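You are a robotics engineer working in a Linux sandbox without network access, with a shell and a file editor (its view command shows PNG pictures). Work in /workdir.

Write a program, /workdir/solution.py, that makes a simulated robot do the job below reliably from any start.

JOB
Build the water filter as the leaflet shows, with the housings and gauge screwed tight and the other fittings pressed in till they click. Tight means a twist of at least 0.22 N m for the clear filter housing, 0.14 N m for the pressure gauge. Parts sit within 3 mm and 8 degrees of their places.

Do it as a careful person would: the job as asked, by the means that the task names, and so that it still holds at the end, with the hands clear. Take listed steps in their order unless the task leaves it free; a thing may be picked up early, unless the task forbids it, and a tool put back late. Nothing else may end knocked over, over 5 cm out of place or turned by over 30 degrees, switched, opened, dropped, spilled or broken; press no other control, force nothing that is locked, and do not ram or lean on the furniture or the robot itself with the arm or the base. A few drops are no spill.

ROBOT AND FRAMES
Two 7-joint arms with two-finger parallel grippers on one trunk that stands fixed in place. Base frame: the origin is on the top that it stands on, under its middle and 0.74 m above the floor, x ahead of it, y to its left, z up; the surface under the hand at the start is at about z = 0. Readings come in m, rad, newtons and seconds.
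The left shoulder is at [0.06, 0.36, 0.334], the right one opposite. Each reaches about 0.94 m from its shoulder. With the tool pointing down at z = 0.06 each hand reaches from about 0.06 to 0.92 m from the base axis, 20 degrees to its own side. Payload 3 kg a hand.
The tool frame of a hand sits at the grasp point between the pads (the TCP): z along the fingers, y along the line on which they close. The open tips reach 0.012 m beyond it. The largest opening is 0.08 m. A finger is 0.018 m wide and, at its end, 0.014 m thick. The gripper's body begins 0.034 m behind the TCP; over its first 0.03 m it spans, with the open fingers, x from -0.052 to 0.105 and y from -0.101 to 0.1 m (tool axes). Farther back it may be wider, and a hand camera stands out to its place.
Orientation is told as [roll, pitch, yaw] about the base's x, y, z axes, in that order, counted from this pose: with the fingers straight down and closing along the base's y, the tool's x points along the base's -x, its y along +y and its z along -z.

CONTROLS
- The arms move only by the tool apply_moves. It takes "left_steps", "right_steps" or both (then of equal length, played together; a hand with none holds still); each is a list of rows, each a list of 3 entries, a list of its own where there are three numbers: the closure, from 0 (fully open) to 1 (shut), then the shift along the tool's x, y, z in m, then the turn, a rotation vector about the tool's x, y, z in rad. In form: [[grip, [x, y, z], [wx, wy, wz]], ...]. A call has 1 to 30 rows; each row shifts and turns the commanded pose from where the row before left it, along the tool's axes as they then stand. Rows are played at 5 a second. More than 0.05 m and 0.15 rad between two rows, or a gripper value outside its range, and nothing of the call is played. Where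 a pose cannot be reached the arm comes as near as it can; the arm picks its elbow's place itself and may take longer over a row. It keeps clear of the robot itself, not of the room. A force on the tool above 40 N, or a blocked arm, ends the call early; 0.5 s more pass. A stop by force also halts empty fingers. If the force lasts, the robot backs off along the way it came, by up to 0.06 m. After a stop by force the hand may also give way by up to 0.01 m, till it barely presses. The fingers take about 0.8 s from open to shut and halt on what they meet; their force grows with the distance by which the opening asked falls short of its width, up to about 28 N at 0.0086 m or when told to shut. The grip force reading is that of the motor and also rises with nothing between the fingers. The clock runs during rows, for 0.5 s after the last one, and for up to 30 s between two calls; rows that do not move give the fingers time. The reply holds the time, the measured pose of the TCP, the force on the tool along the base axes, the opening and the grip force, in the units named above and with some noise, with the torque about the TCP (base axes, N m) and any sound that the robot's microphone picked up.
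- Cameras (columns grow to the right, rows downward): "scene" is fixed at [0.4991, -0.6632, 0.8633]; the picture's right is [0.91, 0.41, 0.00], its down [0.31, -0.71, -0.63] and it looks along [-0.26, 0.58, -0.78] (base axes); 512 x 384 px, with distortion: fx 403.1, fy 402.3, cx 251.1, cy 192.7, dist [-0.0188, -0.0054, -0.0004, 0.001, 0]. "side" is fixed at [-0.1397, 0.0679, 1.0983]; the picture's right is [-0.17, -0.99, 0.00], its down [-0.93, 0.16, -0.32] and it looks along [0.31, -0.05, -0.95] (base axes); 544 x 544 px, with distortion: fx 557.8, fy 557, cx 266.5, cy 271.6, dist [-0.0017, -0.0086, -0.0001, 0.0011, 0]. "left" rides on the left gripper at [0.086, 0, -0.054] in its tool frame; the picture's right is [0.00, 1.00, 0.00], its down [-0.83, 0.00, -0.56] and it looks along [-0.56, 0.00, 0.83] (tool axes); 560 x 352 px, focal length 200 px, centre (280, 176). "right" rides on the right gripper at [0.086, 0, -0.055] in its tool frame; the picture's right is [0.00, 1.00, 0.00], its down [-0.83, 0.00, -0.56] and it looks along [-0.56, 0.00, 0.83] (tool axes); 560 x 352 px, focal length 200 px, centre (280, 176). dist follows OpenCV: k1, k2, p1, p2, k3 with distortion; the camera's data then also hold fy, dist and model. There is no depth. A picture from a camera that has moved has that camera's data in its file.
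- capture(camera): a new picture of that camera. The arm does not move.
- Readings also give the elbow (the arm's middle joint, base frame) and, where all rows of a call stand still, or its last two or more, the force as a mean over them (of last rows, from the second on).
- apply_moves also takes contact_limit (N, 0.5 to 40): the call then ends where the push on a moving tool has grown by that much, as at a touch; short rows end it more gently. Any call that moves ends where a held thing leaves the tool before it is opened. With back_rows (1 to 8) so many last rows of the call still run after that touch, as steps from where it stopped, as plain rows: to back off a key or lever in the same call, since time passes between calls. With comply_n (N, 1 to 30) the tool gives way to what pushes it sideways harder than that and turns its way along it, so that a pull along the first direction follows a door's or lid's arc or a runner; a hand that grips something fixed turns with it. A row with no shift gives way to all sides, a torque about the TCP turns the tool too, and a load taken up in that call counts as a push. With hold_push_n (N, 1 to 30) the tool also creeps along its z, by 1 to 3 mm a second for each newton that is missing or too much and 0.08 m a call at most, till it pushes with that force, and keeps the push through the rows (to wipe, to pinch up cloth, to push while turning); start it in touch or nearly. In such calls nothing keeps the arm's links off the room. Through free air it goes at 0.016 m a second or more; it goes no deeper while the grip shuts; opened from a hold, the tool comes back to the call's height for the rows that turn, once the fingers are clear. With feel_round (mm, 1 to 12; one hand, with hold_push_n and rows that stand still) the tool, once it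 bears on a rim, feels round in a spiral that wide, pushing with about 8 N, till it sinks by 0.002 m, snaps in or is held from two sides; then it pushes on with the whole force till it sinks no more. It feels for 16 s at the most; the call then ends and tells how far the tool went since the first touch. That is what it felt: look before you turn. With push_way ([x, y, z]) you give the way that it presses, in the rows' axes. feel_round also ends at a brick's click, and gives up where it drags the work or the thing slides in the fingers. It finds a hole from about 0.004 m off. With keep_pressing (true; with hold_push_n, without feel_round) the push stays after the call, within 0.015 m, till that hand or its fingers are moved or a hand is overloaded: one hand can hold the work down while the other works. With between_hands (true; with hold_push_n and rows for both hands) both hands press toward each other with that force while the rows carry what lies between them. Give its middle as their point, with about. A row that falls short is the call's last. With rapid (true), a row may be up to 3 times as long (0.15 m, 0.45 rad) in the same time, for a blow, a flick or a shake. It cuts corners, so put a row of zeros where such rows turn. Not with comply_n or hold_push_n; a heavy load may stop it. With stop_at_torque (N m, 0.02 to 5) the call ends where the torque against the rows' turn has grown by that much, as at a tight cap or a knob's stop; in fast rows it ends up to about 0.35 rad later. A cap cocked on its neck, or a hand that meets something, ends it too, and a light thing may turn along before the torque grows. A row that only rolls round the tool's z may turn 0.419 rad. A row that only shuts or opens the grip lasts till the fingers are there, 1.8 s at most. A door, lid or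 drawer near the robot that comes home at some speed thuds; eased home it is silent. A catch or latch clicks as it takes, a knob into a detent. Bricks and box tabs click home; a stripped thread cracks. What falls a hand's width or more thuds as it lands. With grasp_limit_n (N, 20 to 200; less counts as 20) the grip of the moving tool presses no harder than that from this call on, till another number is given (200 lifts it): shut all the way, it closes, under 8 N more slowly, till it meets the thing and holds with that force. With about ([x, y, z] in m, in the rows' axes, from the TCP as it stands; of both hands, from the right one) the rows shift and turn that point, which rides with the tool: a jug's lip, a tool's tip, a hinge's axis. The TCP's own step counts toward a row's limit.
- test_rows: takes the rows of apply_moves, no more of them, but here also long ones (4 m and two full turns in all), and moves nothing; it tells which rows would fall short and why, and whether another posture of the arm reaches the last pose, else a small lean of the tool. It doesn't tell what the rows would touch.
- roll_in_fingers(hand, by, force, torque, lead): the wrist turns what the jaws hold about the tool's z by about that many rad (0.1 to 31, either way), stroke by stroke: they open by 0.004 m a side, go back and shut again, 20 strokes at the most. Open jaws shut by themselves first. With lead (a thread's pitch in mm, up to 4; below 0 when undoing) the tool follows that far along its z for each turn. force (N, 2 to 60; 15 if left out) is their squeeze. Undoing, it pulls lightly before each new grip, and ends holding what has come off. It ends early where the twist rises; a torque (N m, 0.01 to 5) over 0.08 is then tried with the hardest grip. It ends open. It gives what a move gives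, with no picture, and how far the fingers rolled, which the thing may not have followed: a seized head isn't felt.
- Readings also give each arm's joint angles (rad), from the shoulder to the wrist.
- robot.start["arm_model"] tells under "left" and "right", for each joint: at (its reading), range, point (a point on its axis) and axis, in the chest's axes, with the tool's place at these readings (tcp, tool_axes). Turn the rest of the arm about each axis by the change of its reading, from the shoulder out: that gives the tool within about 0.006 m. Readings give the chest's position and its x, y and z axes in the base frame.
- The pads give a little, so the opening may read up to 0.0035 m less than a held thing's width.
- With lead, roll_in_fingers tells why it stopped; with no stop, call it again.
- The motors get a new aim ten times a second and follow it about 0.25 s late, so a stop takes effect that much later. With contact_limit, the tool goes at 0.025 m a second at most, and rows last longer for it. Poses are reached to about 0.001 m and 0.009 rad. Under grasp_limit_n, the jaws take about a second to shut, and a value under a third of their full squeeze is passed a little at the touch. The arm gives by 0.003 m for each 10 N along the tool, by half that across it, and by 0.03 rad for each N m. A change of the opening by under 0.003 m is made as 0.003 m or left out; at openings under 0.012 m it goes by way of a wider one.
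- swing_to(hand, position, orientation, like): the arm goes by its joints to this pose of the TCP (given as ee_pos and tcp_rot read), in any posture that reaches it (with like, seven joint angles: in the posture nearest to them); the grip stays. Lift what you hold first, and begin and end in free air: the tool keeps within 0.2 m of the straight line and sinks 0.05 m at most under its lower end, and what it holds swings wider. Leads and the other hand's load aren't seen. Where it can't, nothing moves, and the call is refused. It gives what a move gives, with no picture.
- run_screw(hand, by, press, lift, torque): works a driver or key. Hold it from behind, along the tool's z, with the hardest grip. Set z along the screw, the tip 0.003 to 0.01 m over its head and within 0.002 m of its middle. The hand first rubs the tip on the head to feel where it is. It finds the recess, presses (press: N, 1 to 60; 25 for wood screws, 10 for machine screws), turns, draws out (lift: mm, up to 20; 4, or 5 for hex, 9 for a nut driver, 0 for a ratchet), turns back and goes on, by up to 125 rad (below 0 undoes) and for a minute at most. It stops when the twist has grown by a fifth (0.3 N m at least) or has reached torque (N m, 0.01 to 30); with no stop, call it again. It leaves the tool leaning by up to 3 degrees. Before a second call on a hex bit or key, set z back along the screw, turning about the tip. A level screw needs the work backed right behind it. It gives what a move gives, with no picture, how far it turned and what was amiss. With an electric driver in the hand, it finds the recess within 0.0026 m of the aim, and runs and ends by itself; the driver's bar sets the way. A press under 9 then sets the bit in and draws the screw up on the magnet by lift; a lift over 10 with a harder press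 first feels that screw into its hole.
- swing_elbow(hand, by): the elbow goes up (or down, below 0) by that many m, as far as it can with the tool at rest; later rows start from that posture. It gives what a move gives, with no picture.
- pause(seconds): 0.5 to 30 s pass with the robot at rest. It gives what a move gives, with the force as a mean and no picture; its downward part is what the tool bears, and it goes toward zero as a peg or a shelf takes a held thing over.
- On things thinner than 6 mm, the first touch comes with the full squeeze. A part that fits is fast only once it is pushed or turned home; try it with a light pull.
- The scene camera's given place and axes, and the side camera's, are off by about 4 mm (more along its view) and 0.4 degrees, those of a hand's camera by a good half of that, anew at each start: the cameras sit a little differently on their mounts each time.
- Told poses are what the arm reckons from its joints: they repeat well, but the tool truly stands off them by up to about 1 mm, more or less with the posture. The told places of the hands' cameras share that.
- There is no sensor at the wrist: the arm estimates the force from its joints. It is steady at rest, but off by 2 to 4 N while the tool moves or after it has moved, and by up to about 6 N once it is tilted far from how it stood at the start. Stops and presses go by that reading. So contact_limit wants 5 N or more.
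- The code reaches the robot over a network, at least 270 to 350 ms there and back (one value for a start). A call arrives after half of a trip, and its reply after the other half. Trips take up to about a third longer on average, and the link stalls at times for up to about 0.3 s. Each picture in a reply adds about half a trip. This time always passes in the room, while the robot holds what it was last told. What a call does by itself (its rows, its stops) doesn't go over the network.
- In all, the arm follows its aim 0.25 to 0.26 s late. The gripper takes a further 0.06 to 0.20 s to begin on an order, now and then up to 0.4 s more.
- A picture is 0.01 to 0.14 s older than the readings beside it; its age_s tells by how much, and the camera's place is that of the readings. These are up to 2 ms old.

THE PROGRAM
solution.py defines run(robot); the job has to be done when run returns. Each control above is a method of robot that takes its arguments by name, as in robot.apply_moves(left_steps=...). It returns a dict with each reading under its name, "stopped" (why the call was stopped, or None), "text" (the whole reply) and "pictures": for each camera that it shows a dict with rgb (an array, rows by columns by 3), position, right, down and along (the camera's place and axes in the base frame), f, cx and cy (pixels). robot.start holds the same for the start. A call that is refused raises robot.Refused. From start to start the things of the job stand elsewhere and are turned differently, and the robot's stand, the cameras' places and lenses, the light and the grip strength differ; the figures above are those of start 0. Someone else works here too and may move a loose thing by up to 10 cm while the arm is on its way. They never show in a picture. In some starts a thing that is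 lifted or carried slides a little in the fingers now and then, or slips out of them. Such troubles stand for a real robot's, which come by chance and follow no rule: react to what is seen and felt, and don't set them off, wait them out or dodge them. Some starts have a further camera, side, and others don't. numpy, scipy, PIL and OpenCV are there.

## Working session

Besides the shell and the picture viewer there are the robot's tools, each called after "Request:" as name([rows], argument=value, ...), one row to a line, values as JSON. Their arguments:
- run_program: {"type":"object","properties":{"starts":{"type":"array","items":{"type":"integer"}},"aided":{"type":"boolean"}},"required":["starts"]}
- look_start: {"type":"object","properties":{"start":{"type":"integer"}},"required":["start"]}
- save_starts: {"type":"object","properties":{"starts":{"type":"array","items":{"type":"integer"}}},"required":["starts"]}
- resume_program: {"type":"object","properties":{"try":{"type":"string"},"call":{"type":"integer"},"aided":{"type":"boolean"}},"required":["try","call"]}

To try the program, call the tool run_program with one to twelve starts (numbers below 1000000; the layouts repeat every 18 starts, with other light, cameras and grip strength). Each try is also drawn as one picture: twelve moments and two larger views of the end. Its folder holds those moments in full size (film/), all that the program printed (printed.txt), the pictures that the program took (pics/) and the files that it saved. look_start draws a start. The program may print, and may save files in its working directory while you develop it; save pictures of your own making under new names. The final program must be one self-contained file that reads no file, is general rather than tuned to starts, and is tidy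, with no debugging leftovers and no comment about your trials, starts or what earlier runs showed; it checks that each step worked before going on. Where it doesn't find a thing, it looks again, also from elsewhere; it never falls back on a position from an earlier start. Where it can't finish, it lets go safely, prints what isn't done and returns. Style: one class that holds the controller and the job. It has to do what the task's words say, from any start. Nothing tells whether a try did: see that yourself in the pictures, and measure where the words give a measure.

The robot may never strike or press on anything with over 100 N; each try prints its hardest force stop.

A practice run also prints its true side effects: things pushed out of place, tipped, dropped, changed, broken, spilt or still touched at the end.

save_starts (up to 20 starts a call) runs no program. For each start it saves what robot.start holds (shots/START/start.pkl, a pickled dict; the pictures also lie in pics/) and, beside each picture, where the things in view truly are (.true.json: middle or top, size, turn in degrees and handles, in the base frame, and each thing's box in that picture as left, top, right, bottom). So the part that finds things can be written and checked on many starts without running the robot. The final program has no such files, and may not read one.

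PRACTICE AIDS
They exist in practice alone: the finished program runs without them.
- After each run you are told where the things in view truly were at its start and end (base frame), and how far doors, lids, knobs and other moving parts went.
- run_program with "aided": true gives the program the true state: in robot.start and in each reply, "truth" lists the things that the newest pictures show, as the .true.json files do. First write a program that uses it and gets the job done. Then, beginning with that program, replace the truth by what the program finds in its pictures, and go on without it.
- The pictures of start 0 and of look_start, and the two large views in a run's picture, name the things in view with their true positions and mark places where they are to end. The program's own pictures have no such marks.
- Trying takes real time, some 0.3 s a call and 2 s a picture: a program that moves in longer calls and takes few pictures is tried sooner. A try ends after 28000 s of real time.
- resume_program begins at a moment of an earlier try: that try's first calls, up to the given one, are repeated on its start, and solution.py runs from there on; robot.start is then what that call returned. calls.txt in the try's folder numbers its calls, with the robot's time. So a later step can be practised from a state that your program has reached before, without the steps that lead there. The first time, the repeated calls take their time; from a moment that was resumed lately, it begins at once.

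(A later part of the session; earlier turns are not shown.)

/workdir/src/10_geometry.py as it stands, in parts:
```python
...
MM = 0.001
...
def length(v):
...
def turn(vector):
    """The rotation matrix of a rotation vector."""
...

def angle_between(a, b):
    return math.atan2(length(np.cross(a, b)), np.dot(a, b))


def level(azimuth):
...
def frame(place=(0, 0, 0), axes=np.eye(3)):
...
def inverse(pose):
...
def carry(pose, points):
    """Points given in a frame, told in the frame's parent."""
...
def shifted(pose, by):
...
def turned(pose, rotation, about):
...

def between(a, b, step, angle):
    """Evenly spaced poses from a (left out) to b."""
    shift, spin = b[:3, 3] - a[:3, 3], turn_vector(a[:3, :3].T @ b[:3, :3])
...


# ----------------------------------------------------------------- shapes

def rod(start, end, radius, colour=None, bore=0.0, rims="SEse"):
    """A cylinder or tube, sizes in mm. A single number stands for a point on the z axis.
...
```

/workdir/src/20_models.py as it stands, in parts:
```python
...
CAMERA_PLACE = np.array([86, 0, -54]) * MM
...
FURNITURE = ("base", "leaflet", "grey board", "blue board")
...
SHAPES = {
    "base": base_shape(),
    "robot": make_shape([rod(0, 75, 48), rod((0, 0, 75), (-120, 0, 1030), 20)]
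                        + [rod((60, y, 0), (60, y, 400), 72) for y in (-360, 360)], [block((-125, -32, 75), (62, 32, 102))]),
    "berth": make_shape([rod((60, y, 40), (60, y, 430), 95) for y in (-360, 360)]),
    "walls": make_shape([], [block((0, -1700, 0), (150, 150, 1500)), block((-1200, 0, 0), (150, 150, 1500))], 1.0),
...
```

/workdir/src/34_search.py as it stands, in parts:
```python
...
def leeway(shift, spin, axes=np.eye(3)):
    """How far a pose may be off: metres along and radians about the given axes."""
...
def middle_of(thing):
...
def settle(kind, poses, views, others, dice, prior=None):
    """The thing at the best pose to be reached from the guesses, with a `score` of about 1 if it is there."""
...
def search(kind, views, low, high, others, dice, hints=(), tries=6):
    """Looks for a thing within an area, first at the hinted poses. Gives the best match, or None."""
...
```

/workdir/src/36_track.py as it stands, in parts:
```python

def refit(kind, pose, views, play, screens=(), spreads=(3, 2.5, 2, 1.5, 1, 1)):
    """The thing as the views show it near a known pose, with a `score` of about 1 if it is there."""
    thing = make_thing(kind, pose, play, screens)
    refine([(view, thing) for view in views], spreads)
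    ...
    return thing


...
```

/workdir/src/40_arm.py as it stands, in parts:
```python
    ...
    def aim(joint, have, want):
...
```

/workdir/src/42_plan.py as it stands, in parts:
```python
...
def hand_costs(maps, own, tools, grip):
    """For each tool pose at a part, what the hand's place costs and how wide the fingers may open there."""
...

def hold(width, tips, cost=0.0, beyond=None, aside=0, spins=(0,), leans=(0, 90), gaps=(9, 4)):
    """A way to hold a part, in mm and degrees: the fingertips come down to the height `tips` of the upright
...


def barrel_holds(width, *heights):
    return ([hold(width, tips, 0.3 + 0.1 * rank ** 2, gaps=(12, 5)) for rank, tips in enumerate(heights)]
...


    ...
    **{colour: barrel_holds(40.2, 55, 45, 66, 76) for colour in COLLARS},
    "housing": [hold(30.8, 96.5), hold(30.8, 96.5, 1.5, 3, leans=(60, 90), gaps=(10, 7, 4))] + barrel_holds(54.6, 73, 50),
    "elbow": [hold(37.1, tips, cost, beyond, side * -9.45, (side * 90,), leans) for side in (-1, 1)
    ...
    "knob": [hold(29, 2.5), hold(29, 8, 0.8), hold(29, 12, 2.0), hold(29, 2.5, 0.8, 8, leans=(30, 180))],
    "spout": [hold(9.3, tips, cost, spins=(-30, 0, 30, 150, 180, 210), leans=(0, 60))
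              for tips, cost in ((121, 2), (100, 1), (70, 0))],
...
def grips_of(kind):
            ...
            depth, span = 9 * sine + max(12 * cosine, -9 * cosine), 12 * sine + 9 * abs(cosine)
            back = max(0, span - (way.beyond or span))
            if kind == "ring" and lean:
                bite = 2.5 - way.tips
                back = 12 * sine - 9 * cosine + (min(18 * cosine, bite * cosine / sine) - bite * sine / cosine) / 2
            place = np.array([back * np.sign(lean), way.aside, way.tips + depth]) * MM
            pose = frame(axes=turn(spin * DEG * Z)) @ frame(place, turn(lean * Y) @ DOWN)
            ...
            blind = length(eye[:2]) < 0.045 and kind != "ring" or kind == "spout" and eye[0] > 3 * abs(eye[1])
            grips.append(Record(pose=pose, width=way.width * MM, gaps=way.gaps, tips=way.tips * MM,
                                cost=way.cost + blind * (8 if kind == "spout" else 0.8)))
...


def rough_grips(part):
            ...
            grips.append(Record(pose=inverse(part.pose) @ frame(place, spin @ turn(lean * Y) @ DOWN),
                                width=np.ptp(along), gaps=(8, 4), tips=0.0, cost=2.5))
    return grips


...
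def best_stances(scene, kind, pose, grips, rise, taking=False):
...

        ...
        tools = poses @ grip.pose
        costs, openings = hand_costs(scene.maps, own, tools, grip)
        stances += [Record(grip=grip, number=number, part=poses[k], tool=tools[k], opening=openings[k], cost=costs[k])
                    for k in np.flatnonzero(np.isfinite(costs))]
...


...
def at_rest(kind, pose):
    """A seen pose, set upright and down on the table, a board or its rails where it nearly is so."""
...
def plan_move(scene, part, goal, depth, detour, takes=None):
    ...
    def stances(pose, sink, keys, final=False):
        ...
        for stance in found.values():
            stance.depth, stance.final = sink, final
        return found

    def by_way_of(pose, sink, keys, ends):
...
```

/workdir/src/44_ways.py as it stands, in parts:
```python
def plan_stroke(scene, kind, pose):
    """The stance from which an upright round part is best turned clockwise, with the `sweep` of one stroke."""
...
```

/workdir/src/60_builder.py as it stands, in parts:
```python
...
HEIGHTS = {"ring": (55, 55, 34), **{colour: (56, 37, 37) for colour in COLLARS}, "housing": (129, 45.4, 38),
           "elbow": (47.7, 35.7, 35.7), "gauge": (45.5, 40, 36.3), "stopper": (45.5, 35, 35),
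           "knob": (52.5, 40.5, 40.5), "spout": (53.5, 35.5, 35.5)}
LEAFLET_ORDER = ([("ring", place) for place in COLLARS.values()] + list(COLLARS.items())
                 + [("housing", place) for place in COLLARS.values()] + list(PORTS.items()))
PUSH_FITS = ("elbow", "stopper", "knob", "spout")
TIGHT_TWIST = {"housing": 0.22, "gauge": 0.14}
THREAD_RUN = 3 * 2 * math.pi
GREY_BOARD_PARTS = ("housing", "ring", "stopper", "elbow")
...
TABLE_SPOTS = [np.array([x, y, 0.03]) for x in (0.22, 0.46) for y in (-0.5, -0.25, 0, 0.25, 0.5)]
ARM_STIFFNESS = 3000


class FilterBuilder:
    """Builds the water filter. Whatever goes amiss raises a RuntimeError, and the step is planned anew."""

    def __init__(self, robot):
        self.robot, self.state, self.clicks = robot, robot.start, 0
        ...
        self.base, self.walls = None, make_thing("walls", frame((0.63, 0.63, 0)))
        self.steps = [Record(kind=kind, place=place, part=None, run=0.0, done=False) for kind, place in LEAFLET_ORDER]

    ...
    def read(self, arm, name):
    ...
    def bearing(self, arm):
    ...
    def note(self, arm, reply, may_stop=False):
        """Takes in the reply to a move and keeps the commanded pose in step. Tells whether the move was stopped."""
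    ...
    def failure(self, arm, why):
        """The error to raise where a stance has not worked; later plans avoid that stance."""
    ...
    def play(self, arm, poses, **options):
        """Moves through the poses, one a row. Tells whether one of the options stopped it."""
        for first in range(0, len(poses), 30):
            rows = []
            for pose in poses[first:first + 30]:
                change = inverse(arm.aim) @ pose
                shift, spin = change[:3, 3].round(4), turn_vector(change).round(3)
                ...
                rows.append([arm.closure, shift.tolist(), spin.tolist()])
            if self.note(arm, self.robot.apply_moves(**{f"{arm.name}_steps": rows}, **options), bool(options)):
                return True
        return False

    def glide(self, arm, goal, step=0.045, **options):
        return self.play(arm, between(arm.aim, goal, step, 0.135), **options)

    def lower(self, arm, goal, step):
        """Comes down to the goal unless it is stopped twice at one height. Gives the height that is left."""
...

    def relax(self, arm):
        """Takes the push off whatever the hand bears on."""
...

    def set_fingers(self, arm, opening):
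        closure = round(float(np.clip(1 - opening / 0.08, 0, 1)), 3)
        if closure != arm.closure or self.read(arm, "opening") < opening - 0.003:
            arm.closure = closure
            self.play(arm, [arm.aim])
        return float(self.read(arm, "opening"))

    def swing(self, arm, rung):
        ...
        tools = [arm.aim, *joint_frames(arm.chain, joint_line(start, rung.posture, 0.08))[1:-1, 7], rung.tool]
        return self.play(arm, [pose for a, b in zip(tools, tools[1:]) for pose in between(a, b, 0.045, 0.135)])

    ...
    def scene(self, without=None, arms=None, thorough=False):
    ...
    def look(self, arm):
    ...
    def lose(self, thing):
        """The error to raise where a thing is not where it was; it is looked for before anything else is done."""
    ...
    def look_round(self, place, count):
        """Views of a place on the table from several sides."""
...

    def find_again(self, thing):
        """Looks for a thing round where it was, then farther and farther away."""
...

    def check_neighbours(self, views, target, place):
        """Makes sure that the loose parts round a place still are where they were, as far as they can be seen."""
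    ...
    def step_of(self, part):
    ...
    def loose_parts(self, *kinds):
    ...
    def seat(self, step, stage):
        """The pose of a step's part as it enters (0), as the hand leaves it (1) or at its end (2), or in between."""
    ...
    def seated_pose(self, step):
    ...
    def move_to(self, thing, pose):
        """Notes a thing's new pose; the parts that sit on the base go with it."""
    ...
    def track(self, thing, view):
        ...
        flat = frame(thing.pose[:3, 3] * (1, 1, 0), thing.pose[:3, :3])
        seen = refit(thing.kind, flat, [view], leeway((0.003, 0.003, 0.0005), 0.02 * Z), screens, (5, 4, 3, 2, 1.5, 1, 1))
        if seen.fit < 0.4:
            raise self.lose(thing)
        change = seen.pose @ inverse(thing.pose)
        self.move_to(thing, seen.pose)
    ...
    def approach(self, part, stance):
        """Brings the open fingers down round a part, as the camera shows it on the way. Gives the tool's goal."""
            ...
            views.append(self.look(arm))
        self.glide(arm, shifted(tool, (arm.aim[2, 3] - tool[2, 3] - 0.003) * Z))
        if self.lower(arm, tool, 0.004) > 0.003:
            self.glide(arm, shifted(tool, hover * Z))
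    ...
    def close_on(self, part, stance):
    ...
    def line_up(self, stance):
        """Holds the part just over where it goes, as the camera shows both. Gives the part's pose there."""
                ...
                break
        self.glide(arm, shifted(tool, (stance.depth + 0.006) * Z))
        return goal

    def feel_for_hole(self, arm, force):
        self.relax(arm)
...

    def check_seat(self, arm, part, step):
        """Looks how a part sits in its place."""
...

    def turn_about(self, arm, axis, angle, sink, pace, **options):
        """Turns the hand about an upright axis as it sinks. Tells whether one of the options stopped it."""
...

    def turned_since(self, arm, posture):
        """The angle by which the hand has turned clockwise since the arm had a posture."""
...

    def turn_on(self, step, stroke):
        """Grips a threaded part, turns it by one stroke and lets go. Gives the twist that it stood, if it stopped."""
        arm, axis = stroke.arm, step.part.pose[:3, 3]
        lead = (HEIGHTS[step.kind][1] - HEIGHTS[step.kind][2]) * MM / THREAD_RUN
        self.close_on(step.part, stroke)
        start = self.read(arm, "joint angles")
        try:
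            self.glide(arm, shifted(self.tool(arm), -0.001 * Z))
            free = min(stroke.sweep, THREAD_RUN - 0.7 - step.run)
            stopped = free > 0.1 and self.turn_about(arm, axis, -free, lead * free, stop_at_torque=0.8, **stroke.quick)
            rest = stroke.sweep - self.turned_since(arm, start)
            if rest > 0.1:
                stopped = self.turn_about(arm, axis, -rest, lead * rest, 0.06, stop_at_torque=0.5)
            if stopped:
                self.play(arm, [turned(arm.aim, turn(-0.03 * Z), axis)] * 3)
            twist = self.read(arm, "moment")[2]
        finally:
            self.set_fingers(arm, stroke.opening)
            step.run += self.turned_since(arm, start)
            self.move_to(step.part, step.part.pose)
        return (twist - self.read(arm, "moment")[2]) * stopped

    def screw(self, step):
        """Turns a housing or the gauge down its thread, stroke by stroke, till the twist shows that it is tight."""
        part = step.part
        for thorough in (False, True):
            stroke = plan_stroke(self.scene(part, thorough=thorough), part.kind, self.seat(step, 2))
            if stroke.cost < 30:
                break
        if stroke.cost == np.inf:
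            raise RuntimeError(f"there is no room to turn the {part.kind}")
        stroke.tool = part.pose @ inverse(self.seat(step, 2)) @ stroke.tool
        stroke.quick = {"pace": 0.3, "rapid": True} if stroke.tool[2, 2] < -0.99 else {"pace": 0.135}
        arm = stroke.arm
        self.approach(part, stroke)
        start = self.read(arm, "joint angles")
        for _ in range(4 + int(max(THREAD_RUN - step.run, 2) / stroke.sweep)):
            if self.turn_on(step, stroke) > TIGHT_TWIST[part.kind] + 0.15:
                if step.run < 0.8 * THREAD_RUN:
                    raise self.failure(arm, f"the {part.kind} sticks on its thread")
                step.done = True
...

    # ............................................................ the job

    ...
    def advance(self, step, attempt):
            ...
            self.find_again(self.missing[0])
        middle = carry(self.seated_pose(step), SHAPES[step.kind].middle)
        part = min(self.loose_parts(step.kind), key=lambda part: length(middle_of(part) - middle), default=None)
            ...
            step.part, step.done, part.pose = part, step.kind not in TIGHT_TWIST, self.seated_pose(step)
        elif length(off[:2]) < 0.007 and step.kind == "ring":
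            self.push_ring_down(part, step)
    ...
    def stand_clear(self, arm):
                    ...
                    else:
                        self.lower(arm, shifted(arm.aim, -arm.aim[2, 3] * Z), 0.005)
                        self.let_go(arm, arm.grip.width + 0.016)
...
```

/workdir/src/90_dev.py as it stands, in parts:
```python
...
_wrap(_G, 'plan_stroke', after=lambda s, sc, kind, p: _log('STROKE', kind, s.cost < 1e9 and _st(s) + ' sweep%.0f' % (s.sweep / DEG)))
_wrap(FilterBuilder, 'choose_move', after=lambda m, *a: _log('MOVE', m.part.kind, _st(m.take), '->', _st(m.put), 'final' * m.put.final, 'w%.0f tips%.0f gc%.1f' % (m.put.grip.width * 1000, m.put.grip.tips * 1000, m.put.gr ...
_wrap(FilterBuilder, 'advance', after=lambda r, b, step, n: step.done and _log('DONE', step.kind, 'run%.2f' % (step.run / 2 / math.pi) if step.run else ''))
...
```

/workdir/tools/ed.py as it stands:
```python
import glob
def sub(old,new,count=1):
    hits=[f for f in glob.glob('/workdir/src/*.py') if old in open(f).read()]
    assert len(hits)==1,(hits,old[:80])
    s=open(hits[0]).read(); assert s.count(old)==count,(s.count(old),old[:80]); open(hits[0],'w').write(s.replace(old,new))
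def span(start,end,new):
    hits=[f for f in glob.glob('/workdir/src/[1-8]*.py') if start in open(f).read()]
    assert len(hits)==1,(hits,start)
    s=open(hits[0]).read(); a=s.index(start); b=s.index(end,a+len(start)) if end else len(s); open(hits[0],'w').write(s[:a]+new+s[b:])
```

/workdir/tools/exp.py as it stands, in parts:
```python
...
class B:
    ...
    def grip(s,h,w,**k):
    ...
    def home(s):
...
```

View /tmp/p.png

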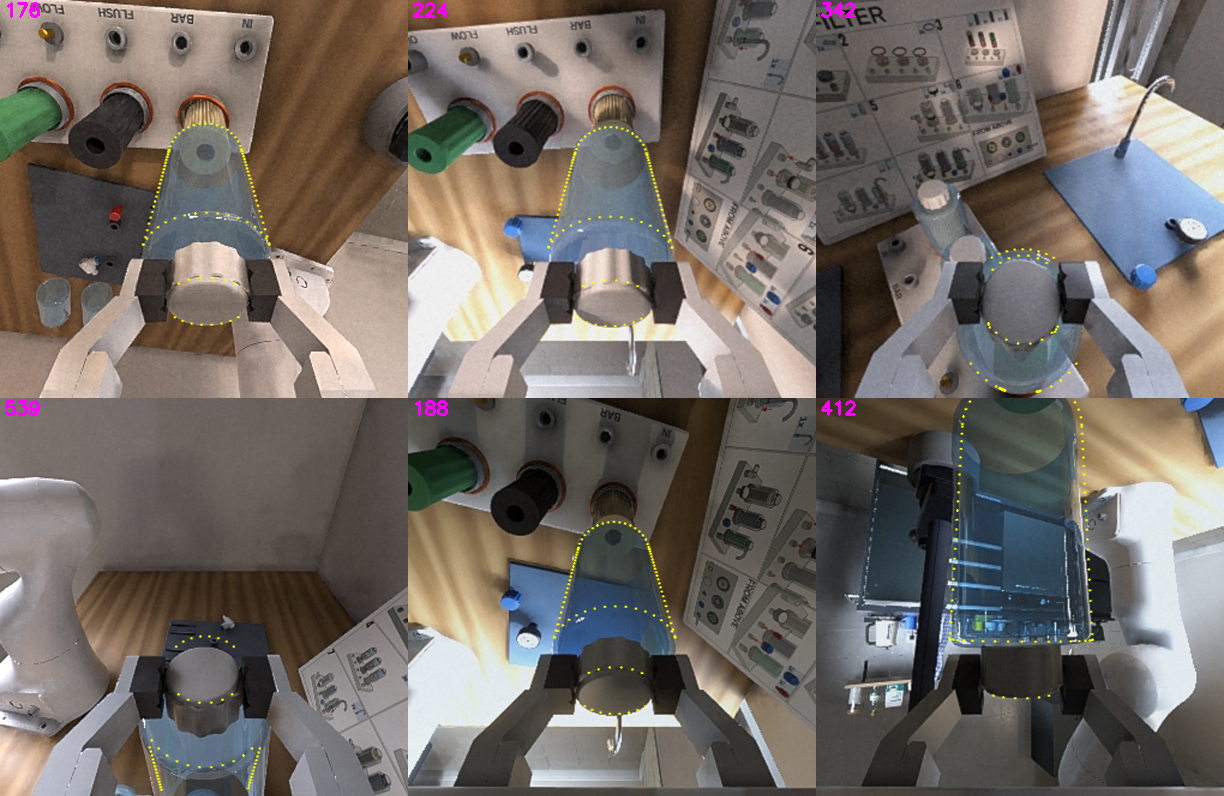

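```bash
cd /workdir/tools && export OMP_NUM_THREADS=1 && python - <<'E'
from ed import *
sub('''        """Moves through the poses, one a row. Tells whether one of the options stopped it."""
        for first in range(0, len(poses), 30):
            rows = []
            for pose in poses[first:first + 30]:
                change''','''        """Moves through poses and openings of the fingers, one a row. Tells whether one of the options stopped it."""
        for first in range(0, len(poses), 30):
            rows = []
            for pose in poses[first:first + 30]:
                if np.isscalar(pose):
                    arm.closure, pose = closure_for(pose), arm.aim
                change''')
sub('''            if self.note(arm, self.robot.apply_moves(**{f"{arm.name}_steps": rows}, **options), bool(options)):
''','''            reply = self.robot.apply_moves(**{f"{arm.name}_steps": rows}, **options)
            if self.note(arm, reply, may_stop=bool(set(options) - {"rapid"})):
''')
span('    def lower(','    def relax','''    def lower(self, arm, goal, height, left=np.inf):
        """Comes straight down to the goal from a height, unless it is stopped twice with as much left. Gives that."""
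        top = shifted(goal, height * Z)
        clear = shifted(arm.aim, max(0, top[2, 3] - arm.aim[2, 3]) * Z)
        poses = between(arm.aim, clear) + between(clear, top) + between(top, goal, 0.003 if height < 0.04 else 0.004)
        while self.play(arm, poses, contact_limit=8) and arm.aim[2, 3] - goal[2, 3] < left - 0.001:
            left, poses = arm.aim[2, 3] - goal[2, 3], between(arm.aim, goal, 0.003)
            if left < 0.001:
                break
        return self.tool(arm)[2, 3] - goal[2, 3]

''')
sub('def between(a, b, step, angle):','def between(a, b, step=0.045, angle=0.135):')
sub('between(arm.aim, goal, step, 0.135)','between(arm.aim, goal, step)')
sub('between(a, b, 0.045, 0.135)','between(a, b)')
sub('''

# ----------------------------------------------------------------- shapes''','''

def helix(start, axis, angle, sink, pace):
    """Poses that turn about an upright axis as they sink, by `pace` radians at most from one to the next."""
    shares = np.linspace(0, 1, 2 + int(abs(angle) / pace))[1:]
    return [shifted(turned(start, turn(share * angle * Z), axis), -share * sink * Z) for share in shares]


# ----------------------------------------------------------------- shapes''')
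span('    def set_fingers(','        return float','''    def set_fingers(self, arm, opening):
        if closure_for(opening) != arm.closure or self.read(arm, "opening") < opening - 0.003:
            self.play(arm, [opening])
''')
sub('''ARM_STIFFNESS = 3000
''','''ARM_STIFFNESS = 3000
PECKS = [0.75 * MM * math.sqrt(k + 1) * level(2.4 * k) for k in range(1, 21)]


def closure_for(opening):
    return round(float(np.clip(1 - opening / 0.08, 0, 1)), 3)
''')
sub('''        self.glide(arm, shifted(tool, (arm.aim[2, 3] - tool[2, 3] - 0.003) * Z))
        if self.lower(arm, tool, 0.004) > 0.003:''','''        if self.lower(arm, tool, arm.aim[2, 3] - tool[2, 3] - 0.003) > 0.003:''')
sub('''        self.glide(arm, shifted(tool, (stance.depth + 0.006) * Z))
        return goal
''','''        return goal
''')
span('    def feel_for_hole(','    def check_seat','''    def feel_for_hole(self, arm, tool, force):
        """Lets a short part slide round on the rim till it sinks in. Gives the tool's goal below that place."""
        self.relax(arm)
        self.play(arm, [arm.aim] * 5, hold_push_n=force, feel_round=4, push_way=(-arm.aim[2, :3]).tolist())
        arm.aim = shifted(self.tool(arm), -max(0, self.bearing(arm) - 3) / ARM_STIFFNESS * Z)
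        return frame((*arm.aim[:2, 3], tool[2, 3]), tool[:3, :3])

    def peck_for_hole(self, arm, tool, slack):
        """Tries places round about with a long part, lifting it in between. Gives the tool's goal where it sinks in.

        First a look tells whether the part is in already and has only slid down in the fingers.
        """
        view, kind = self.look(arm), arm.part.kind
        held, left = view.tool @ inverse(arm.grip.pose), view.tool[2, 3] - tool[2, 3]
        stuck, sunk = (refit(kind, shifted(held, -drop * Z), [view], leeway(0.001, 0.02), self.things)
                       for drop in (0, left - slack + 0.003))
        if left < 0.035 and sunk.score > stuck.score + 0.08:
            return shifted(tool, (held[2, 3] - sunk.pose[2, 3]) * Z)
        for aside in PECKS:
            left = self.lower(arm, shifted(tool, aside), left + 0.003, left)
            if left < slack:
                return shifted(tool, aside)
        return tool

    def insert(self, arm, tool, depth, click):
        """Lowers the held part into its place and tells whether that worked; if not, it is drawn out again.

        A part that is to click is pressed home. Where no click is heard, a light pull shows whether it is fast.
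        """
        def left():
            return self.tool(arm)[2, 3] - tool[2, 3]

        clicks, slack = self.clicks, 0.0065 if click else 0.003
        if self.lower(arm, tool, depth + 0.007) > slack and depth:
            if arm.grip.pose[2, 3] > 0.055:
                tool = self.peck_for_hole(arm, tool, slack)
            if left() > slack:
                tool = self.feel_for_hole(arm, tool, 26 if click else 9)
        if click and self.clicks == clicks and left() < slack:
            self.relax(arm)
            self.glide(arm, shifted(tool, -0.013 * Z), 0.001, contact_limit=27)
        self.relax(arm)
        if self.clicks > clicks if click else left() < max(slack, 0.4 * min(depth, 0.012)) or not depth:
            return True
        fast = click and left() < 0.002 and self.glide(arm, shifted(arm.aim, 0.007 * Z), 0.001, contact_limit=9)
        if not fast:
            self.glide(arm, shifted(tool, max(depth + 0.01, left() + 0.005) * Z), 0.006)
        return fast

    def put(self, stance, step):
        """Sets the held part down at a stance; if that is its seat, makes sure how it sits there."""
        arm, part = stance.arm, stance.arm.part
        goal, click = self.line_up(stance), stance.final and part.kind in PUSH_FITS
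        if not self.insert(arm, goal @ arm.grip.pose, stance.depth, click):
            raise self.failure(arm, f"the {part.kind} did not go in")
        part.pose = self.seated_pose(step) if stance.final else goal
        if click:
            step.part, step.done = part, True
        self.let_go(arm, stance.opening)
        if stance.final and not click:
            self.check_seat(arm, part, step)

    def let_go(self, arm, opening):
        self.things.append(arm.part)
        arm.part, back = None, arm.aim @ frame(-arm.grip.back * Z)
        self.play(arm, [opening, *between(arm.aim, back, 0.014), *between(back, shifted(back, 0.04 * Z), 0.014)])

''')
sub('self.lower(arm, shifted(arm.aim, -arm.aim[2, 3] * Z), 0.005)','self.lower(arm, shifted(arm.aim, -arm.aim[2, 3] * Z), arm.aim[2, 3])')
span('    def turn_about(','    def turned_since','')
span('    def turn_on(','    # ............................................................ the job','''    def turn_on(self, step, stroke):
        """Turns a gripped part by one stroke. If it stops on the way, lets go and gives the twist that it stood."""
        arm, axis, start = stroke.arm, step.part.pose[:3, 3], self.read(stroke.arm, "joint angles")
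        lead = (HEIGHTS[step.kind][1] - HEIGHTS[step.kind][2]) * MM / THREAD_RUN
        pose, stopped = shifted(self.tool(arm), -0.001 * Z), False
        try:
            free = min(stroke.sweep, THREAD_RUN - 0.5 - step.run)
            if free > 0.1:
                poses = helix(pose, axis, -free, lead * free, stroke.pace)
                stopped, pose = self.play(arm, poses, stop_at_torque=0.8, rapid=stroke.rapid), arm.aim
            rest = stroke.sweep - self.turned_since(arm, start)
            if rest > 0.1:
                stopped = self.play(arm, helix(pose, axis, -rest, lead * rest, 0.06), stop_at_torque=0.5)
        finally:
            step.run += self.turned_since(arm, start)
            self.move_to(step.part, step.part.pose)
        if not stopped:
            return 0
        self.play(arm, [turned(arm.aim, turn(-PROOF_TURN[step.kind] * Z), axis)] * 3)
        twist = self.read(arm, "moment")[2]
        self.set_fingers(arm, stroke.opening)
        return twist - self.read(arm, "moment")[2]

    def screw(self, step):
        """Turns a housing or the gauge down its thread, stroke by stroke, till the twist shows that it is tight."""
        part = step.part
        for thorough in (False, True):
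            stroke = plan_stroke(self.scene(part, thorough=thorough), part.kind, self.seat(step, 2))
            if stroke.cost < 30:
                break
        if stroke.cost == np.inf:
            raise RuntimeError(f"there is no room to turn the {part.kind}")
        arm, stroke.tool = stroke.arm, part.pose @ inverse(self.seat(step, 2)) @ stroke.tool
        stroke.rapid, stroke.pace = (True, 0.3) if stroke.tool[2, 2] < -0.99 else (False, 0.135)
        self.approach(part, stroke)
        start = self.read(arm, "joint angles")
        for _ in range(3 + int((max(THREAD_RUN - step.run, 0) + 3) / stroke.sweep)):
            self.close_on(part, stroke)
            if self.turn_on(step, stroke) > TIGHT_TWIST[part.kind] + 0.15:
                step.stops += 1
                step.done = step.run > 0.95 * THREAD_RUN or step.stops == 3
                break
            sink = arm.aim[2, 3] - (part.pose @ stroke.grip.pose)[2, 3]
            lifted = shifted(arm.aim, 0.003 * Z)
            back = helix(lifted, part.pose[:3, 3], self.turned_since(arm, start), sink, stroke.pace)
            self.play(arm, [stroke.opening, lifted, *back, *[shifted(back[-1], -0.003 * Z)] * 2, 0], rapid=stroke.rapid)
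        if not step.done:
            self.lose(part)
            raise self.failure(arm, f"the {part.kind} does not get tight at the end of its thread")

''')
sub('''THREAD_RUN =''','''PROOF_TURN = {"housing": 0.04, "gauge": 0.055}
THREAD_RUN =''')
sub('''        self.steps = [Record(kind=kind, place=place, part=None, run=0.0, done=False) for kind, place in LEAFLET_ORDER]''',
'''        self.steps = [Record(kind=kind, place=place, part=None, run=0.0, stops=0, done=False)
                      for kind, place in LEAFLET_ORDER]''')
span('''        middle = carry(self.seated_pose(step), SHAPES''','''        elif length(off[:2]) < 0.007 and''','''        middle = carry(self.seat(step, 2), SHAPES[step.kind].middle)
        part = min(self.loose_parts(step.kind), key=lambda part: length(middle_of(part) - middle), default=None)
        off = middle_of(part) - middle if part else np.ones(3)
        thread = (HEIGHTS[step.kind][1] - HEIGHTS[step.kind][2]) * MM * (step.kind in TIGHT_TWIST)
        if step.part:
            self.screw(step)
        elif length(off - np.clip(off[2], 0, thread) * Z) < 0.003 and step.kind not in PUSH_FITS:
            if thread and abs(off[2] - thread * (1 - step.run / THREAD_RUN)) > 0.0025:
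                step.run = THREAD_RUN * np.clip(0.85 - off[2] / thread, 0, 0.85)
            step.part, step.done, part.pose = part, not thread, self.seated_pose(step)
''')
sub('''        if seen.fit < 0.4:
            raise self.lose(thing)
        change''','''        if seen.shown < 150:
            return np.eye(4)
        if seen.fit < 0.4:
            raise self.lose(thing)
        change''')
span('    def find_again(','    def check_neighbours','''    def find_holder(self, thing, views, hints):
        """The base or a board at its old pose or near one of the hints, judged with whatever sits on it."""
        was, found = thing.pose, []
        screens = [other for other in self.things if not self.step_of(other)]
        for pose in (settle(thing.kind, np.array(hints), views, screens, self.dice).pose, was):
            self.move_to(thing, pose)
            found.append(refit(thing.kind, pose, views, leeway((0.005, 0.005, 0), 0.03 * Z), self.things, WIDE_SPREADS))
        best = max(found, key=lambda seen: seen.fit)
        return Record(pose=best.pose, score=best.fit / 0.6)

    def find_again(self, thing):
        """Looks for a thing round where it was, then farther and farther away."""
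        was, views = np.append(middle_of(thing)[:2], 0.03), []
        for place in [was] + sorted(TABLE_SPOTS, key=lambda spot: length(spot - was)):
            views += self.look_round(place, 3 if place is was else 2)
            moves = self.dice.normal(0, (0.07, 0.07, 0.3), (300, 3)) * self.dice.random((300, 1))
            hints = [thing.pose] + [shifted(turned(thing.pose, turn(spin * Z), was), (x, y, 0)) for x, y, spin in moves]
            if thing.kind in FURNITURE:
                found = self.find_holder(thing, views, hints)
            else:
                found = search(thing.kind, views, place - 0.2, place + 0.2, self.things, self.dice, hints)
            if found and found.score > 0.72:
                self.missing = [other for other in self.missing if other is not thing]
                self.things.append(thing)
                self.move_to(thing, found.pose if thing.kind in FURNITURE else at_rest(thing.kind, found.pose))
                self.check_neighbours(views[-3:], thing, middle_of(thing))
                return
        raise LookupError(f"the {thing.kind} is nowhere to be seen")

''')
sub('0.02 * Z), screens, (5, 4, 3, 2, 1.5, 1, 1))','0.02 * Z), screens, WIDE_SPREADS)')
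sub('''

def refit(kind,''','''

WIDE_SPREADS = (5, 4, 3, 2, 1.5, 1, 1)


def refit(kind,''')
# grips
span('def hold(','def barrel_holds','''def hold(width, tips, cost=0.0, beyond=None, aside=0, spins=(0,), leans=(0, 90), gaps=(9, 4), back=0):
    """A way to hold a part, in mm and degrees: the fingertips come down to the height `tips` of the upright
    part and pass its axis by at most `beyond`. The hand leans about the line of closing, either way, and
    draws `back` from the part before it rises."""
    leans = {side * lean for lean in range(leans[0], leans[1] + 1, (*leans, 15)[2]) for side in (-1, 1)}
    return Record(width=width, tips=tips, cost=cost, beyond=beyond, aside=aside, spins=spins, leans=leans, gaps=gaps,
                  back=back)


''')
sub('[hold(30.8, 96.5), hold(30.8, 96.5, 1.5, 3,','[hold(30.8, 98), hold(30.8, 98, 1.5, 3,')
span('''    "spout": [hold(9.3''','}\n','''    "spout": [hold(9.3, 100, 0.5, spins=(-40, 40, 140, 220), leans=(30, 60), gaps=(26, 18)),
              hold(9.3, 70, spins=(-30, 0, 30, 150, 180, 210), leans=(45, 90), gaps=(18, 9)),
              hold(9.3, 121, 6, spins=(0, 180), leans=(0, 45)),
              *[hold(9.3, tips, 1.5, spins=(-90, 90), leans=(60, 105), back=28) for tips in (70, 90)]],
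''')
sub('''            back = max(0, span - (way.beyond or span))''','''            shy = max(0, span - (way.beyond or span))''')
sub('''                back = 12 * sine''','''                shy = 12 * sine''')
sub('''[back * np.sign(lean), way.aside''','''[shy * np.sign(lean), way.aside''')
sub('''gaps=way.gaps, tips=way.tips * MM,''','''gaps=way.gaps, back=way.back * MM,''')
sub('''gaps=(8, 4), tips=0.0,''','''gaps=(8, 4), back=0.0,''')
sub('''        costs, openings = hand_costs(scene.maps, own, tools, grip)
        stances +=''','''        costs, openings = hand_costs(scene.maps, own, tools @ frame(-grip.back * (not taking) * Z), grip)
        if grip.back:
            costs = np.maximum(costs, hand_costs(scene.maps, scene.maps, tools, grip)[0])
        stances +=''')
sub('''            stance.depth, stance.final = sink, final
''','''            stance.depth, stance.final = sink, final
            stance.cost += 5 * (sink > 0) * (carry(stance.tool, CAMERA_PLACE)[2] < pose[2, 3] + 0.015)
''')
E
sed -i "s/m.put.grip.tips \* 1000/m.put.grip.pose[2,3] * 1000/; s/w%.0f tips%.0f/w%.0f z%.0f/" /workdir/src/90_dev.py; grep -n "\.tips" /workdir/src/*.py /workdir/tools/*.py | cut -c1-140; cat t_plan.py; cat t_find.py; cat par.sh; cat why.py
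```

```text
/workdir/src/42_plan.py:173:                bite = 2.5 - way.tips
/workdir/src/42_plan.py:175:            place = np.array([shy * np.sign(lean), way.aside, way.tips + depth]) * MM
import sys,time
from lib import *
np.set_printoptions(suppress=True,precision=2,linewidth=200)
PARK=np.array([-0.25,-0.6,0,2.35,0,1.25,0])
SEAT={'ring':(55,55),'cream':(37,56),'black':(37,56),'green':(37,56),'housing':(45.4,129),'elbow':(35.7,47.7),'gauge':(40,45.5),'stopper':(35,45.5),'knob':(40.5,52.5),'spout':(35.5,53.5)}
import os
if not os.path.exists('/workdir/view/walls.pkl'):
    o={}
    for s in range(18):
        W,_=col_views(s); wy=0.4+table_edge(W[3:6],np.array([.55,.4,0]),Y,.35); o[s]=(0.45+table_edge(W[3:6],np.array([.45,wy-.17,0]),X,.15),wy)
    pickle.dump(o,open('/workdir/view/walls.pkl','wb'))
WALLS=pickle.load(open('/workdir/view/walls.pkl','rb'))
def setup(s):
    st=load(s)['start']; chest=frame(st['chest position'],np.transpose(st['chest axes']))
    arms=[Record(name=h,chain=make_chain(st['arm_model'][h],chest),failures=[]) for h in ('left','right')]
    for a,b in (arms,arms[::-1]): a.idle_twin=arm_thing(b.chain,PARK)
    T=[make_thing(k,at_rest(k,p) if k in HOLDS else p) for k,p in pickle.load(open(f'/workdir/view/found{s}.pkl','rb'))]
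    return arms,T+[make_thing('robot',np.eye(4)),make_thing('walls',frame((*WALLS[s],0)))]
def tilt(t): return round(angle_between(t[:3,2],-Z)/DEG)
if __name__=='__main__':
  for s in eval(sys.argv[1]):
    arms,T=setup(s); base=T[0]; t0=time.time(); line=''
    jobs=[('ring',c) for c in COLLARS.values()]+list(COLLARS.items())+[('housing',c) for c in COLLARS.values()]+list(PORTS.items())
    for kind,xy in jobs:
        seat=base.pose@frame(np.array((*xy,SEAT[kind][0]))*MM,turn(Z*math.pi*(kind=='elbow'))); line+=f" {kind[:2]}:"
        for n in range(3):
          for styles in (False,True):
            opts=[]
            for part in [t for t in T if t.kind==kind and not hasattr(t,'done')]:
                O=[t for t in T if t is not part]
                sc=Record(arms=arms,things=O,maps=relief(O+[make_thing('berth',np.eye(4))]),thorough=styles)
                opts.append(plan_move(sc,part,seat,(SEAT[kind][1]-SEAT[kind][0])*MM,2+2*n))
            m=min(opts,key=lambda o:o.cost); part=m.part
            if m.cost<12: break
          if m.cost>1e3: line+='XXXXX'; break
          if m.cost>6 or n: line+=f"{m.take.arm.name[0].upper()}{tilt(m.take.tool)}/{tilt(m.put.tool)}={m.cost:.0f}"+'*'*styles+'~'*int(m.take.grip.cost>1.4)
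          if m.put.final: break
          line+='P>' if m.put.part[2,3]>.035 else 'S>' if m.put.depth else '>'; part.pose=m.put.part
        part.pose=shifted(seat,-Z*{'ring':.021,'housing':.0074,'gauge':.0037}.get(kind,0)); part.done=1
    print(s,f'{time.time()-t0:.0f}s',line,flush=True)
import sys,time
from measure import *
NAMES={'grey board':'grey parts','blue board':'blue parts'}
ORDER=['base','grey board','blue board','leaflet']+['housing']*3+['ring']*3+['green','black','cream','stopper','knob','gauge','elbow','spout']
mid=middle_of; RB=[make_thing('robot',np.eye(4))]
def survey(W,dice,T=None):
    known=[]
    for kind in ORDER:
        t0=time.time(); hints=[]
        if kind=='spout': hints=[known[2].pose@frame((.045,.092,.011),turn(Z*a)@turn(Y*.06)) for a in np.arange(0,6.28,.1)]
        if kind=='leaflet': hints=[frame((dice.uniform(.45,.75),dice.uniform(-.2,.3),0),turn(Z*dice.normal(-1.57,.1))) for _ in range(600)]
        lo,hi=(0.12,-0.6),(0.66,0.62)
        if len(known)>3:
            c=known[1 if kind in ('housing','ring','stopper','elbow') else 2].pose[:3,3]; lo,hi=c-0.2,c+0.2
        t=search(kind,W,lo,hi,known+RB,dice,hints)
        if not t or t.score<0.8: t=max([x for x in (t,search(kind,W,(0.12,-0.6),(0.66,0.62),known+RB,dice,hints,12)) if x],key=lambda t:t.score)
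        known.append(t); t.took=time.time()-t0
    return known
if __name__=='__main__':
  for s in eval(sys.argv[1]):
    W,B=col_views(s); T=truth(s); dice=np.random.default_rng(int(sys.argv[2]) if len(sys.argv)>2 else 1); t0=time.time()
    K=survey(W,dice); line=''
    used=[]
    for t in K:
        b=min([b for b in named(T,NAMES.get(t.kind,t.kind)) if not any(u['name']==b['name'] and length(np.subtract(u['centre'],b['centre']))<.02 for u in used)],key=lambda b:length(b['centre']-mid(t))); used.append(b)
        e=length(b['centre']-mid(t))*1000,angle_between(t.pose[:3,2],Z)/DEG-b['tilt'],wrap(azimuth_of(t.pose[:3,0])-b['yaw']*DEG)/DEG*(t.shape.reach>.12)
        if t.kind in('ring','cream','black','green'): e=e[0],min(abs(e[1]),abs(180-e[1]-2*b['tilt'])),0
        if e[0]>4 or 8<abs(e[1]) or abs(e[2])>3: 
            line+=f' BAD:{t.kind}[{t.score:.2f} d%.0f t%.0f y%.0f]'%e
            mont([crop(v,b['centre'],t.shape.reach*1.3,220,[(t.shape,t.pose)]) for v in best_views(W,np.array(b['centre']),4)],f'/tmp/bad_{s}_{t.kind[:4]}.png',4)
        elif t.score<0.9: line+=f' {t.kind} {t.score:.2f}'
    print(s,f'{time.time()-t0:.0f}s',line,flush=True)
    pickle.dump([(k.kind,k.pose) for k in K],open(f'/workdir/view/found{s}.pkl','wb'))
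#!/bin/bash
cd /workdir/tools; export OMP_NUM_THREADS=1; f=$1; shift
(python $f "range(0,9)" "$@" > /tmp/o1 2>&1 &  python $f "range(9,18)" "$@" > /tmp/o2 2>&1; wait); cat /tmp/o1 /tmp/o2
from t_plan import *
def why(s,kind,pose=None,T=None,arms=None,n=4,which=None):
    if T is None: arms,T=setup(s)
    order=list(SEAT)
    T=[t for t in T if t.kind not in order[:order.index(kind)]]
    for part in [t for t in T if t.kind==kind and (which is None or which(t))]:
        O=[t for t in T if t is not part]; maps=relief(O+[make_thing('berth',np.eye(4))]); own=relief([part],2); rows=[]
        print(s,kind,'at',middle_of(part)*1000,'up',part.pose[2,:3],'foot',round(foot_of(kind,part.pose)*1000,1))
        for n_,g in enumerate(grips_of(kind)):
            tools=alike_poses(kind,part.pose)@g.pose; tools=tools[(tools[:,2,2]<.1)&(abs(tools[:,2,1])<.6)]
            if not len(tools): continue
            f=finger_points(g.width+2*MM*g.gaps[-1])
            R=np.array([headroom([maps[2]],tools,HAND_POINTS)[0]-.0021,headroom([own[2]],tools,HAND_POINTS)[0]-.003,headroom([maps[1]],tools,finger_points(g.width))[0],headroom([maps[1]],tools,f)[0],headroom([own[1]],tools,finger_points(g.width+2*MM*g.gaps[0]))[0]]).T*1000
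            C=np.array([reach_costs(a.chain,tools,.07,O,a.idle_twin,True)[0] for a in arms]).T
            rows+=[(r.min(),n_,tilt(t),round(azimuth_of(-t[:3,2])/DEG),round(t[2,1],2),r.round(1),c.round(1)) for r,t,c in zip(R,tools,C)]
        rows.sort(key=lambda r:-r[0])
        for r in rows[:1]+[r for r in rows if np.isfinite(r[-1]).any()][:n]: print('    ',*r[1:])
if __name__=='__main__':
    for s in eval(sys.argv[1]): why(s,sys.argv[2],n=int(sys.argv[3]),which=eval(sys.argv[4]) if len(sys.argv)>4 else None)
```

```bash
cd /workdir/tools && export OMP_NUM_THREADS=1 && python - <<'E'
from ed import *
sub('0.0065 if click else 0.003\n','0.0065 if click else min(0.004, 0.55 * depth)\n')
sub('left() < max(slack, 0.4 * min(depth, 0.012)) or','left() < slack or')
E
cat data.py; for r in 13 8 1; do grep -E " search " /workdir/runs/018_start$r/log.txt | awk '{ s=$0; sub(/.*err\[/,"",s); sub(/\].*/,"",s); split(s,a," "); if (a[1]^2+a[2]^2+a[3]^2>25 || $0~/board/) print}' | cut -c1-140; done; ./b.sh "018_start8";./b.sh "018_start1"; ./b.sh 018_start16
```

```text
import pickle,glob,numpy as np,cv2
def load(s): return pickle.load(open(glob.glob(f'/workdir/runs/00[56]_start{s}/shots.pkl')[0],'rb'))
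def mont(ims,path,c=3,s=1.0,rot=False):
    ims=[cv2.resize(np.ascontiguousarray(i[::-1,::-1] if rot else i),None,fx=s,fy=s,interpolation=cv2.INTER_CUBIC if s>1 else cv2.INTER_AREA) for i in ims]
    h=max(i.shape[0] for i in ims);w=max(i.shape[1] for i in ims)
    M=np.zeros((h*((len(ims)+c-1)//c),w*min(c,len(ims)),3),np.uint8)
    for k,i in enumerate(ims): M[k//c*h:k//c*h+i.shape[0],k%c*w:k%c*w+i.shape[1]]=i
    cv2.imwrite(path,M[...,::-1])
def truth(s):
    d=load(s); th={}
    for sh in d['shots']:
        for t in sh['truth']: th[(t['name'],tuple(np.round(t['centre'],2)))]=t
    return list(th.values())
  28   44.2   search grey board s0.89 f0.52 [387.1 -202.0 11.0] err[22.1 -627.0 0.0] tilt 0.0/0 yaw -87.7/-90.0
  28   44.2   search blue board s1.04 f0.56 [386.8 -202.7 14.5] tilt0.0
  28   44.2   search leaflet s1.14 f0.94 [617.5 156.4 131.1] tilt0.0
  28   44.2   search housing s0.27 f0.22 [280.4 -138.6 35.9] err[-79.6 -457.6 -28.1] tilt 99.3/0
  28   44.2   search housing s0.21 f0.18 [292.9 -30.9 30.4] err[-67.1 -349.9 -33.6] tilt 86.5/0
  28   44.2   search housing s0.32 f0.26 [271.2 -141.1 31.2] err[-88.8 -460.1 -32.8] tilt 98.1/0
  28   44.2   search ring None
  28   44.2   search ring None
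  28   44.2   search ring None
  28   44.2   search stopper None
  28   44.2   search elbow s0.50 f0.26 [569.0 -52.0 29.6] err[178.0 -579.0 13.6] tilt 87.9/90 yaw 52.5/-84.0
  28   42.9   search grey board s1.24 f0.65 [365.2 320.4 11.0] err[-0.8 0.4 -0.0] tilt 0.0/0 yaw -87.3/-87.0
  28   42.9   search blue board s0.99 f0.55 [346.5 -277.7 14.5] tilt0.0
  28   42.9   search leaflet s0.93 f0.71 [634.0 -38.5 131.1] tilt0.0
 452 1040.5   search base s0.56 f0.32 [795.9 -724.8 28.0] err[461.9 -736.8 -1.0] tilt 0.0/0 yaw -38.8/166.0
  28   42.1   search grey board s1.05 f0.54 [353.6 424.5 11.0] err[-0.4 -0.5 0.0] tilt 0.0/0 yaw -94.1/-94.0
  28   42.1   search blue board s1.12 f0.60 [372.1 -190.0 14.5] tilt0.0
  28   42.1   search leaflet s1.00 f0.73 [614.6 182.5 131.1] tilt0.0
 505 1106.3   search housing s0.71 f0.65 [354.4 247.7 34.9] err[2.4 18.7 -4.1] tilt 100.3/78
 509 1112.6   search housing s0.79 f0.67 [354.3 247.7 34.3] err[2.3 18.7 -4.7] tilt 100.7/78
 527 1145.0   search housing s0.85 f0.67 [353.9 247.4 36.3] err[1.9 18.4 -2.7] tilt 102.1/78
 571 1228.8   search base s0.73 f0.81 [250.6 895.8 28.0] err[-73.4 790.8 -1.0] tilt 0.0/0 yaw 179.7/-3.0
018_start8: !ring_need_anot_st@43 poke RI|62 poke RI|93 RI|114 CR|134 BL|155 GR|175 !hous_does_not_get@257 +@298 t0.58 HO|322 t0.49 HO|380 >st@380 !base_is_not_wher_@412 !base_is_nowh_to_b@452 END 8 1067.0s cpu71 real2856
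018_start1: poke poke poke RI|77 RI|99 RI|120 CR|141 BL|162 DROP@173 !gree_slip_out_of_@173 GR|200 !hous_does_not_get@278 +@314 +@354 t0.44 HO|385 +@456 !fing_met_some_bes@465 +@482 +@498 !fing_did_not_get_@519 !base_is_not_wher_@539 !ther_is_no_way_to@571 END 7 1254.3s cpu65 real3514
018_start16: RI|48 RI|69 RI|89 CR|110 BL|131 GR|150 t0.40 HO|204 !hous_does_not_get@281 !fing_met_some_bes@292 +@308 +@324 +@340 +@356 +@372 +@388 +@402 END 7 802.0s cpu36 real1809
```

```bash
cd /workdir && for d in runs/01[3-8]*; do grep -A40 "left the tool" $d/log.txt 2>/dev/null | grep -E "left the tool| search " | sed -E 's/ e\[.*op/ op/; s/ +/ /g; s/stopped.*//' | cut -c1-120 | sed "s/^/$(basename $d)/"; done
```

```text
013_start7 310 540.7 . r swing [495.5 -379.9 428.5] opped (right hand): the held thing left the tool; the commanded pose is now th
013_start7 321 558.4 search base s0.46 f0.23 [419.3 -397.5 28.0] err[7.3 -3.5 -19.0] tilt 0.0/11 yaw 35.6/35.0
013_start7 327 570.6 search base s0.40 f0.28 [610.7 -86.3 28.0] err[198.7 307.7 -19.0] tilt 0.0/11 yaw -87.8/35.0
013_start7 331 577.9 search base s0.39 f0.27 [609.1 -45.5 28.0] err[197.1 348.5 -19.0] tilt 0.0/11 yaw -87.8/35.0
018_start1 173 259.1 . l swing [254.3 -287.8 161.0] opped (left hand): the held thing left the tool; the commanded pose is now the
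018_start1 181 272.4 search green s1.26 f0.80 [264.2 -278.2 55.6] err[1.2 0.8 1.6] tilt 0.3/0
018_start12 170 262.4 . r 4 [297.6 -548.6 222.8] opped in row 4 (right hand): the held thing left the tool; the commanded pose is n
018_start12 178 274.0 search green s0.78 f0.79 [26.9 -654.0 39.4] err[20.9 11.0 19.4] tilt 88.6/89
018_start12 188 291.1 search green s1.10 f0.71 [7.5 -665.7 20.4] err[1.5 -0.7 0.4] tilt 88.9/89
018_start15 207 319.0 . l swing [356.3 68.1 266.9] opped (left hand): the held thing left the tool; the commanded pose is now the m
018_start15 216 332.8 search housing s1.16 f0.72 [404.1 169.5 36.4] err[0.1 0.5 1.4] tilt 90.1/89
018_start15 227 355.0 . l 5 [510.0 482.8 203.0] opped in row 4 (left hand): the held thing left the tool; the commanded pose is now
018_start15 235 366.5 search housing s0.92 f0.63 [491.3 468.4 28.2] err[-0.7 -0.6 0.2] tilt 91.0/91
018_start7 81 134.2 . l swing [315.0 184.8 182.6] opped (left hand): the held thing left the tool; the commanded pose is now the m
018_start7 90 148.8 search ring s1.30 f0.90 [289.6 179.7 14.9] err[-0.4 -0.3 0.9] tilt 6.7/8
018_start7 168 272.6 . r 3 [343.7 -404.7 230.2] opped in row 3 (right hand): the held thing left the tool; the commanded pose is n
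018_start7 176 284.4 search black s1.24 f0.82 [351.2 -395.3 54.0] err[0.2 -1.3 0.0] tilt 0.6/0
018_start7 785 1585.4 . r swing [419.7 -447.3 332.3] opped (right hand): the held thing left the tool; the commanded pose is now t
018_start7 793 1597.1 search spout s0.97 f0.51 [597.4 -267.6 78.0] err[142.4 271.4 66.0] tilt 148.0/95 yaw 33.8/-20.0
```

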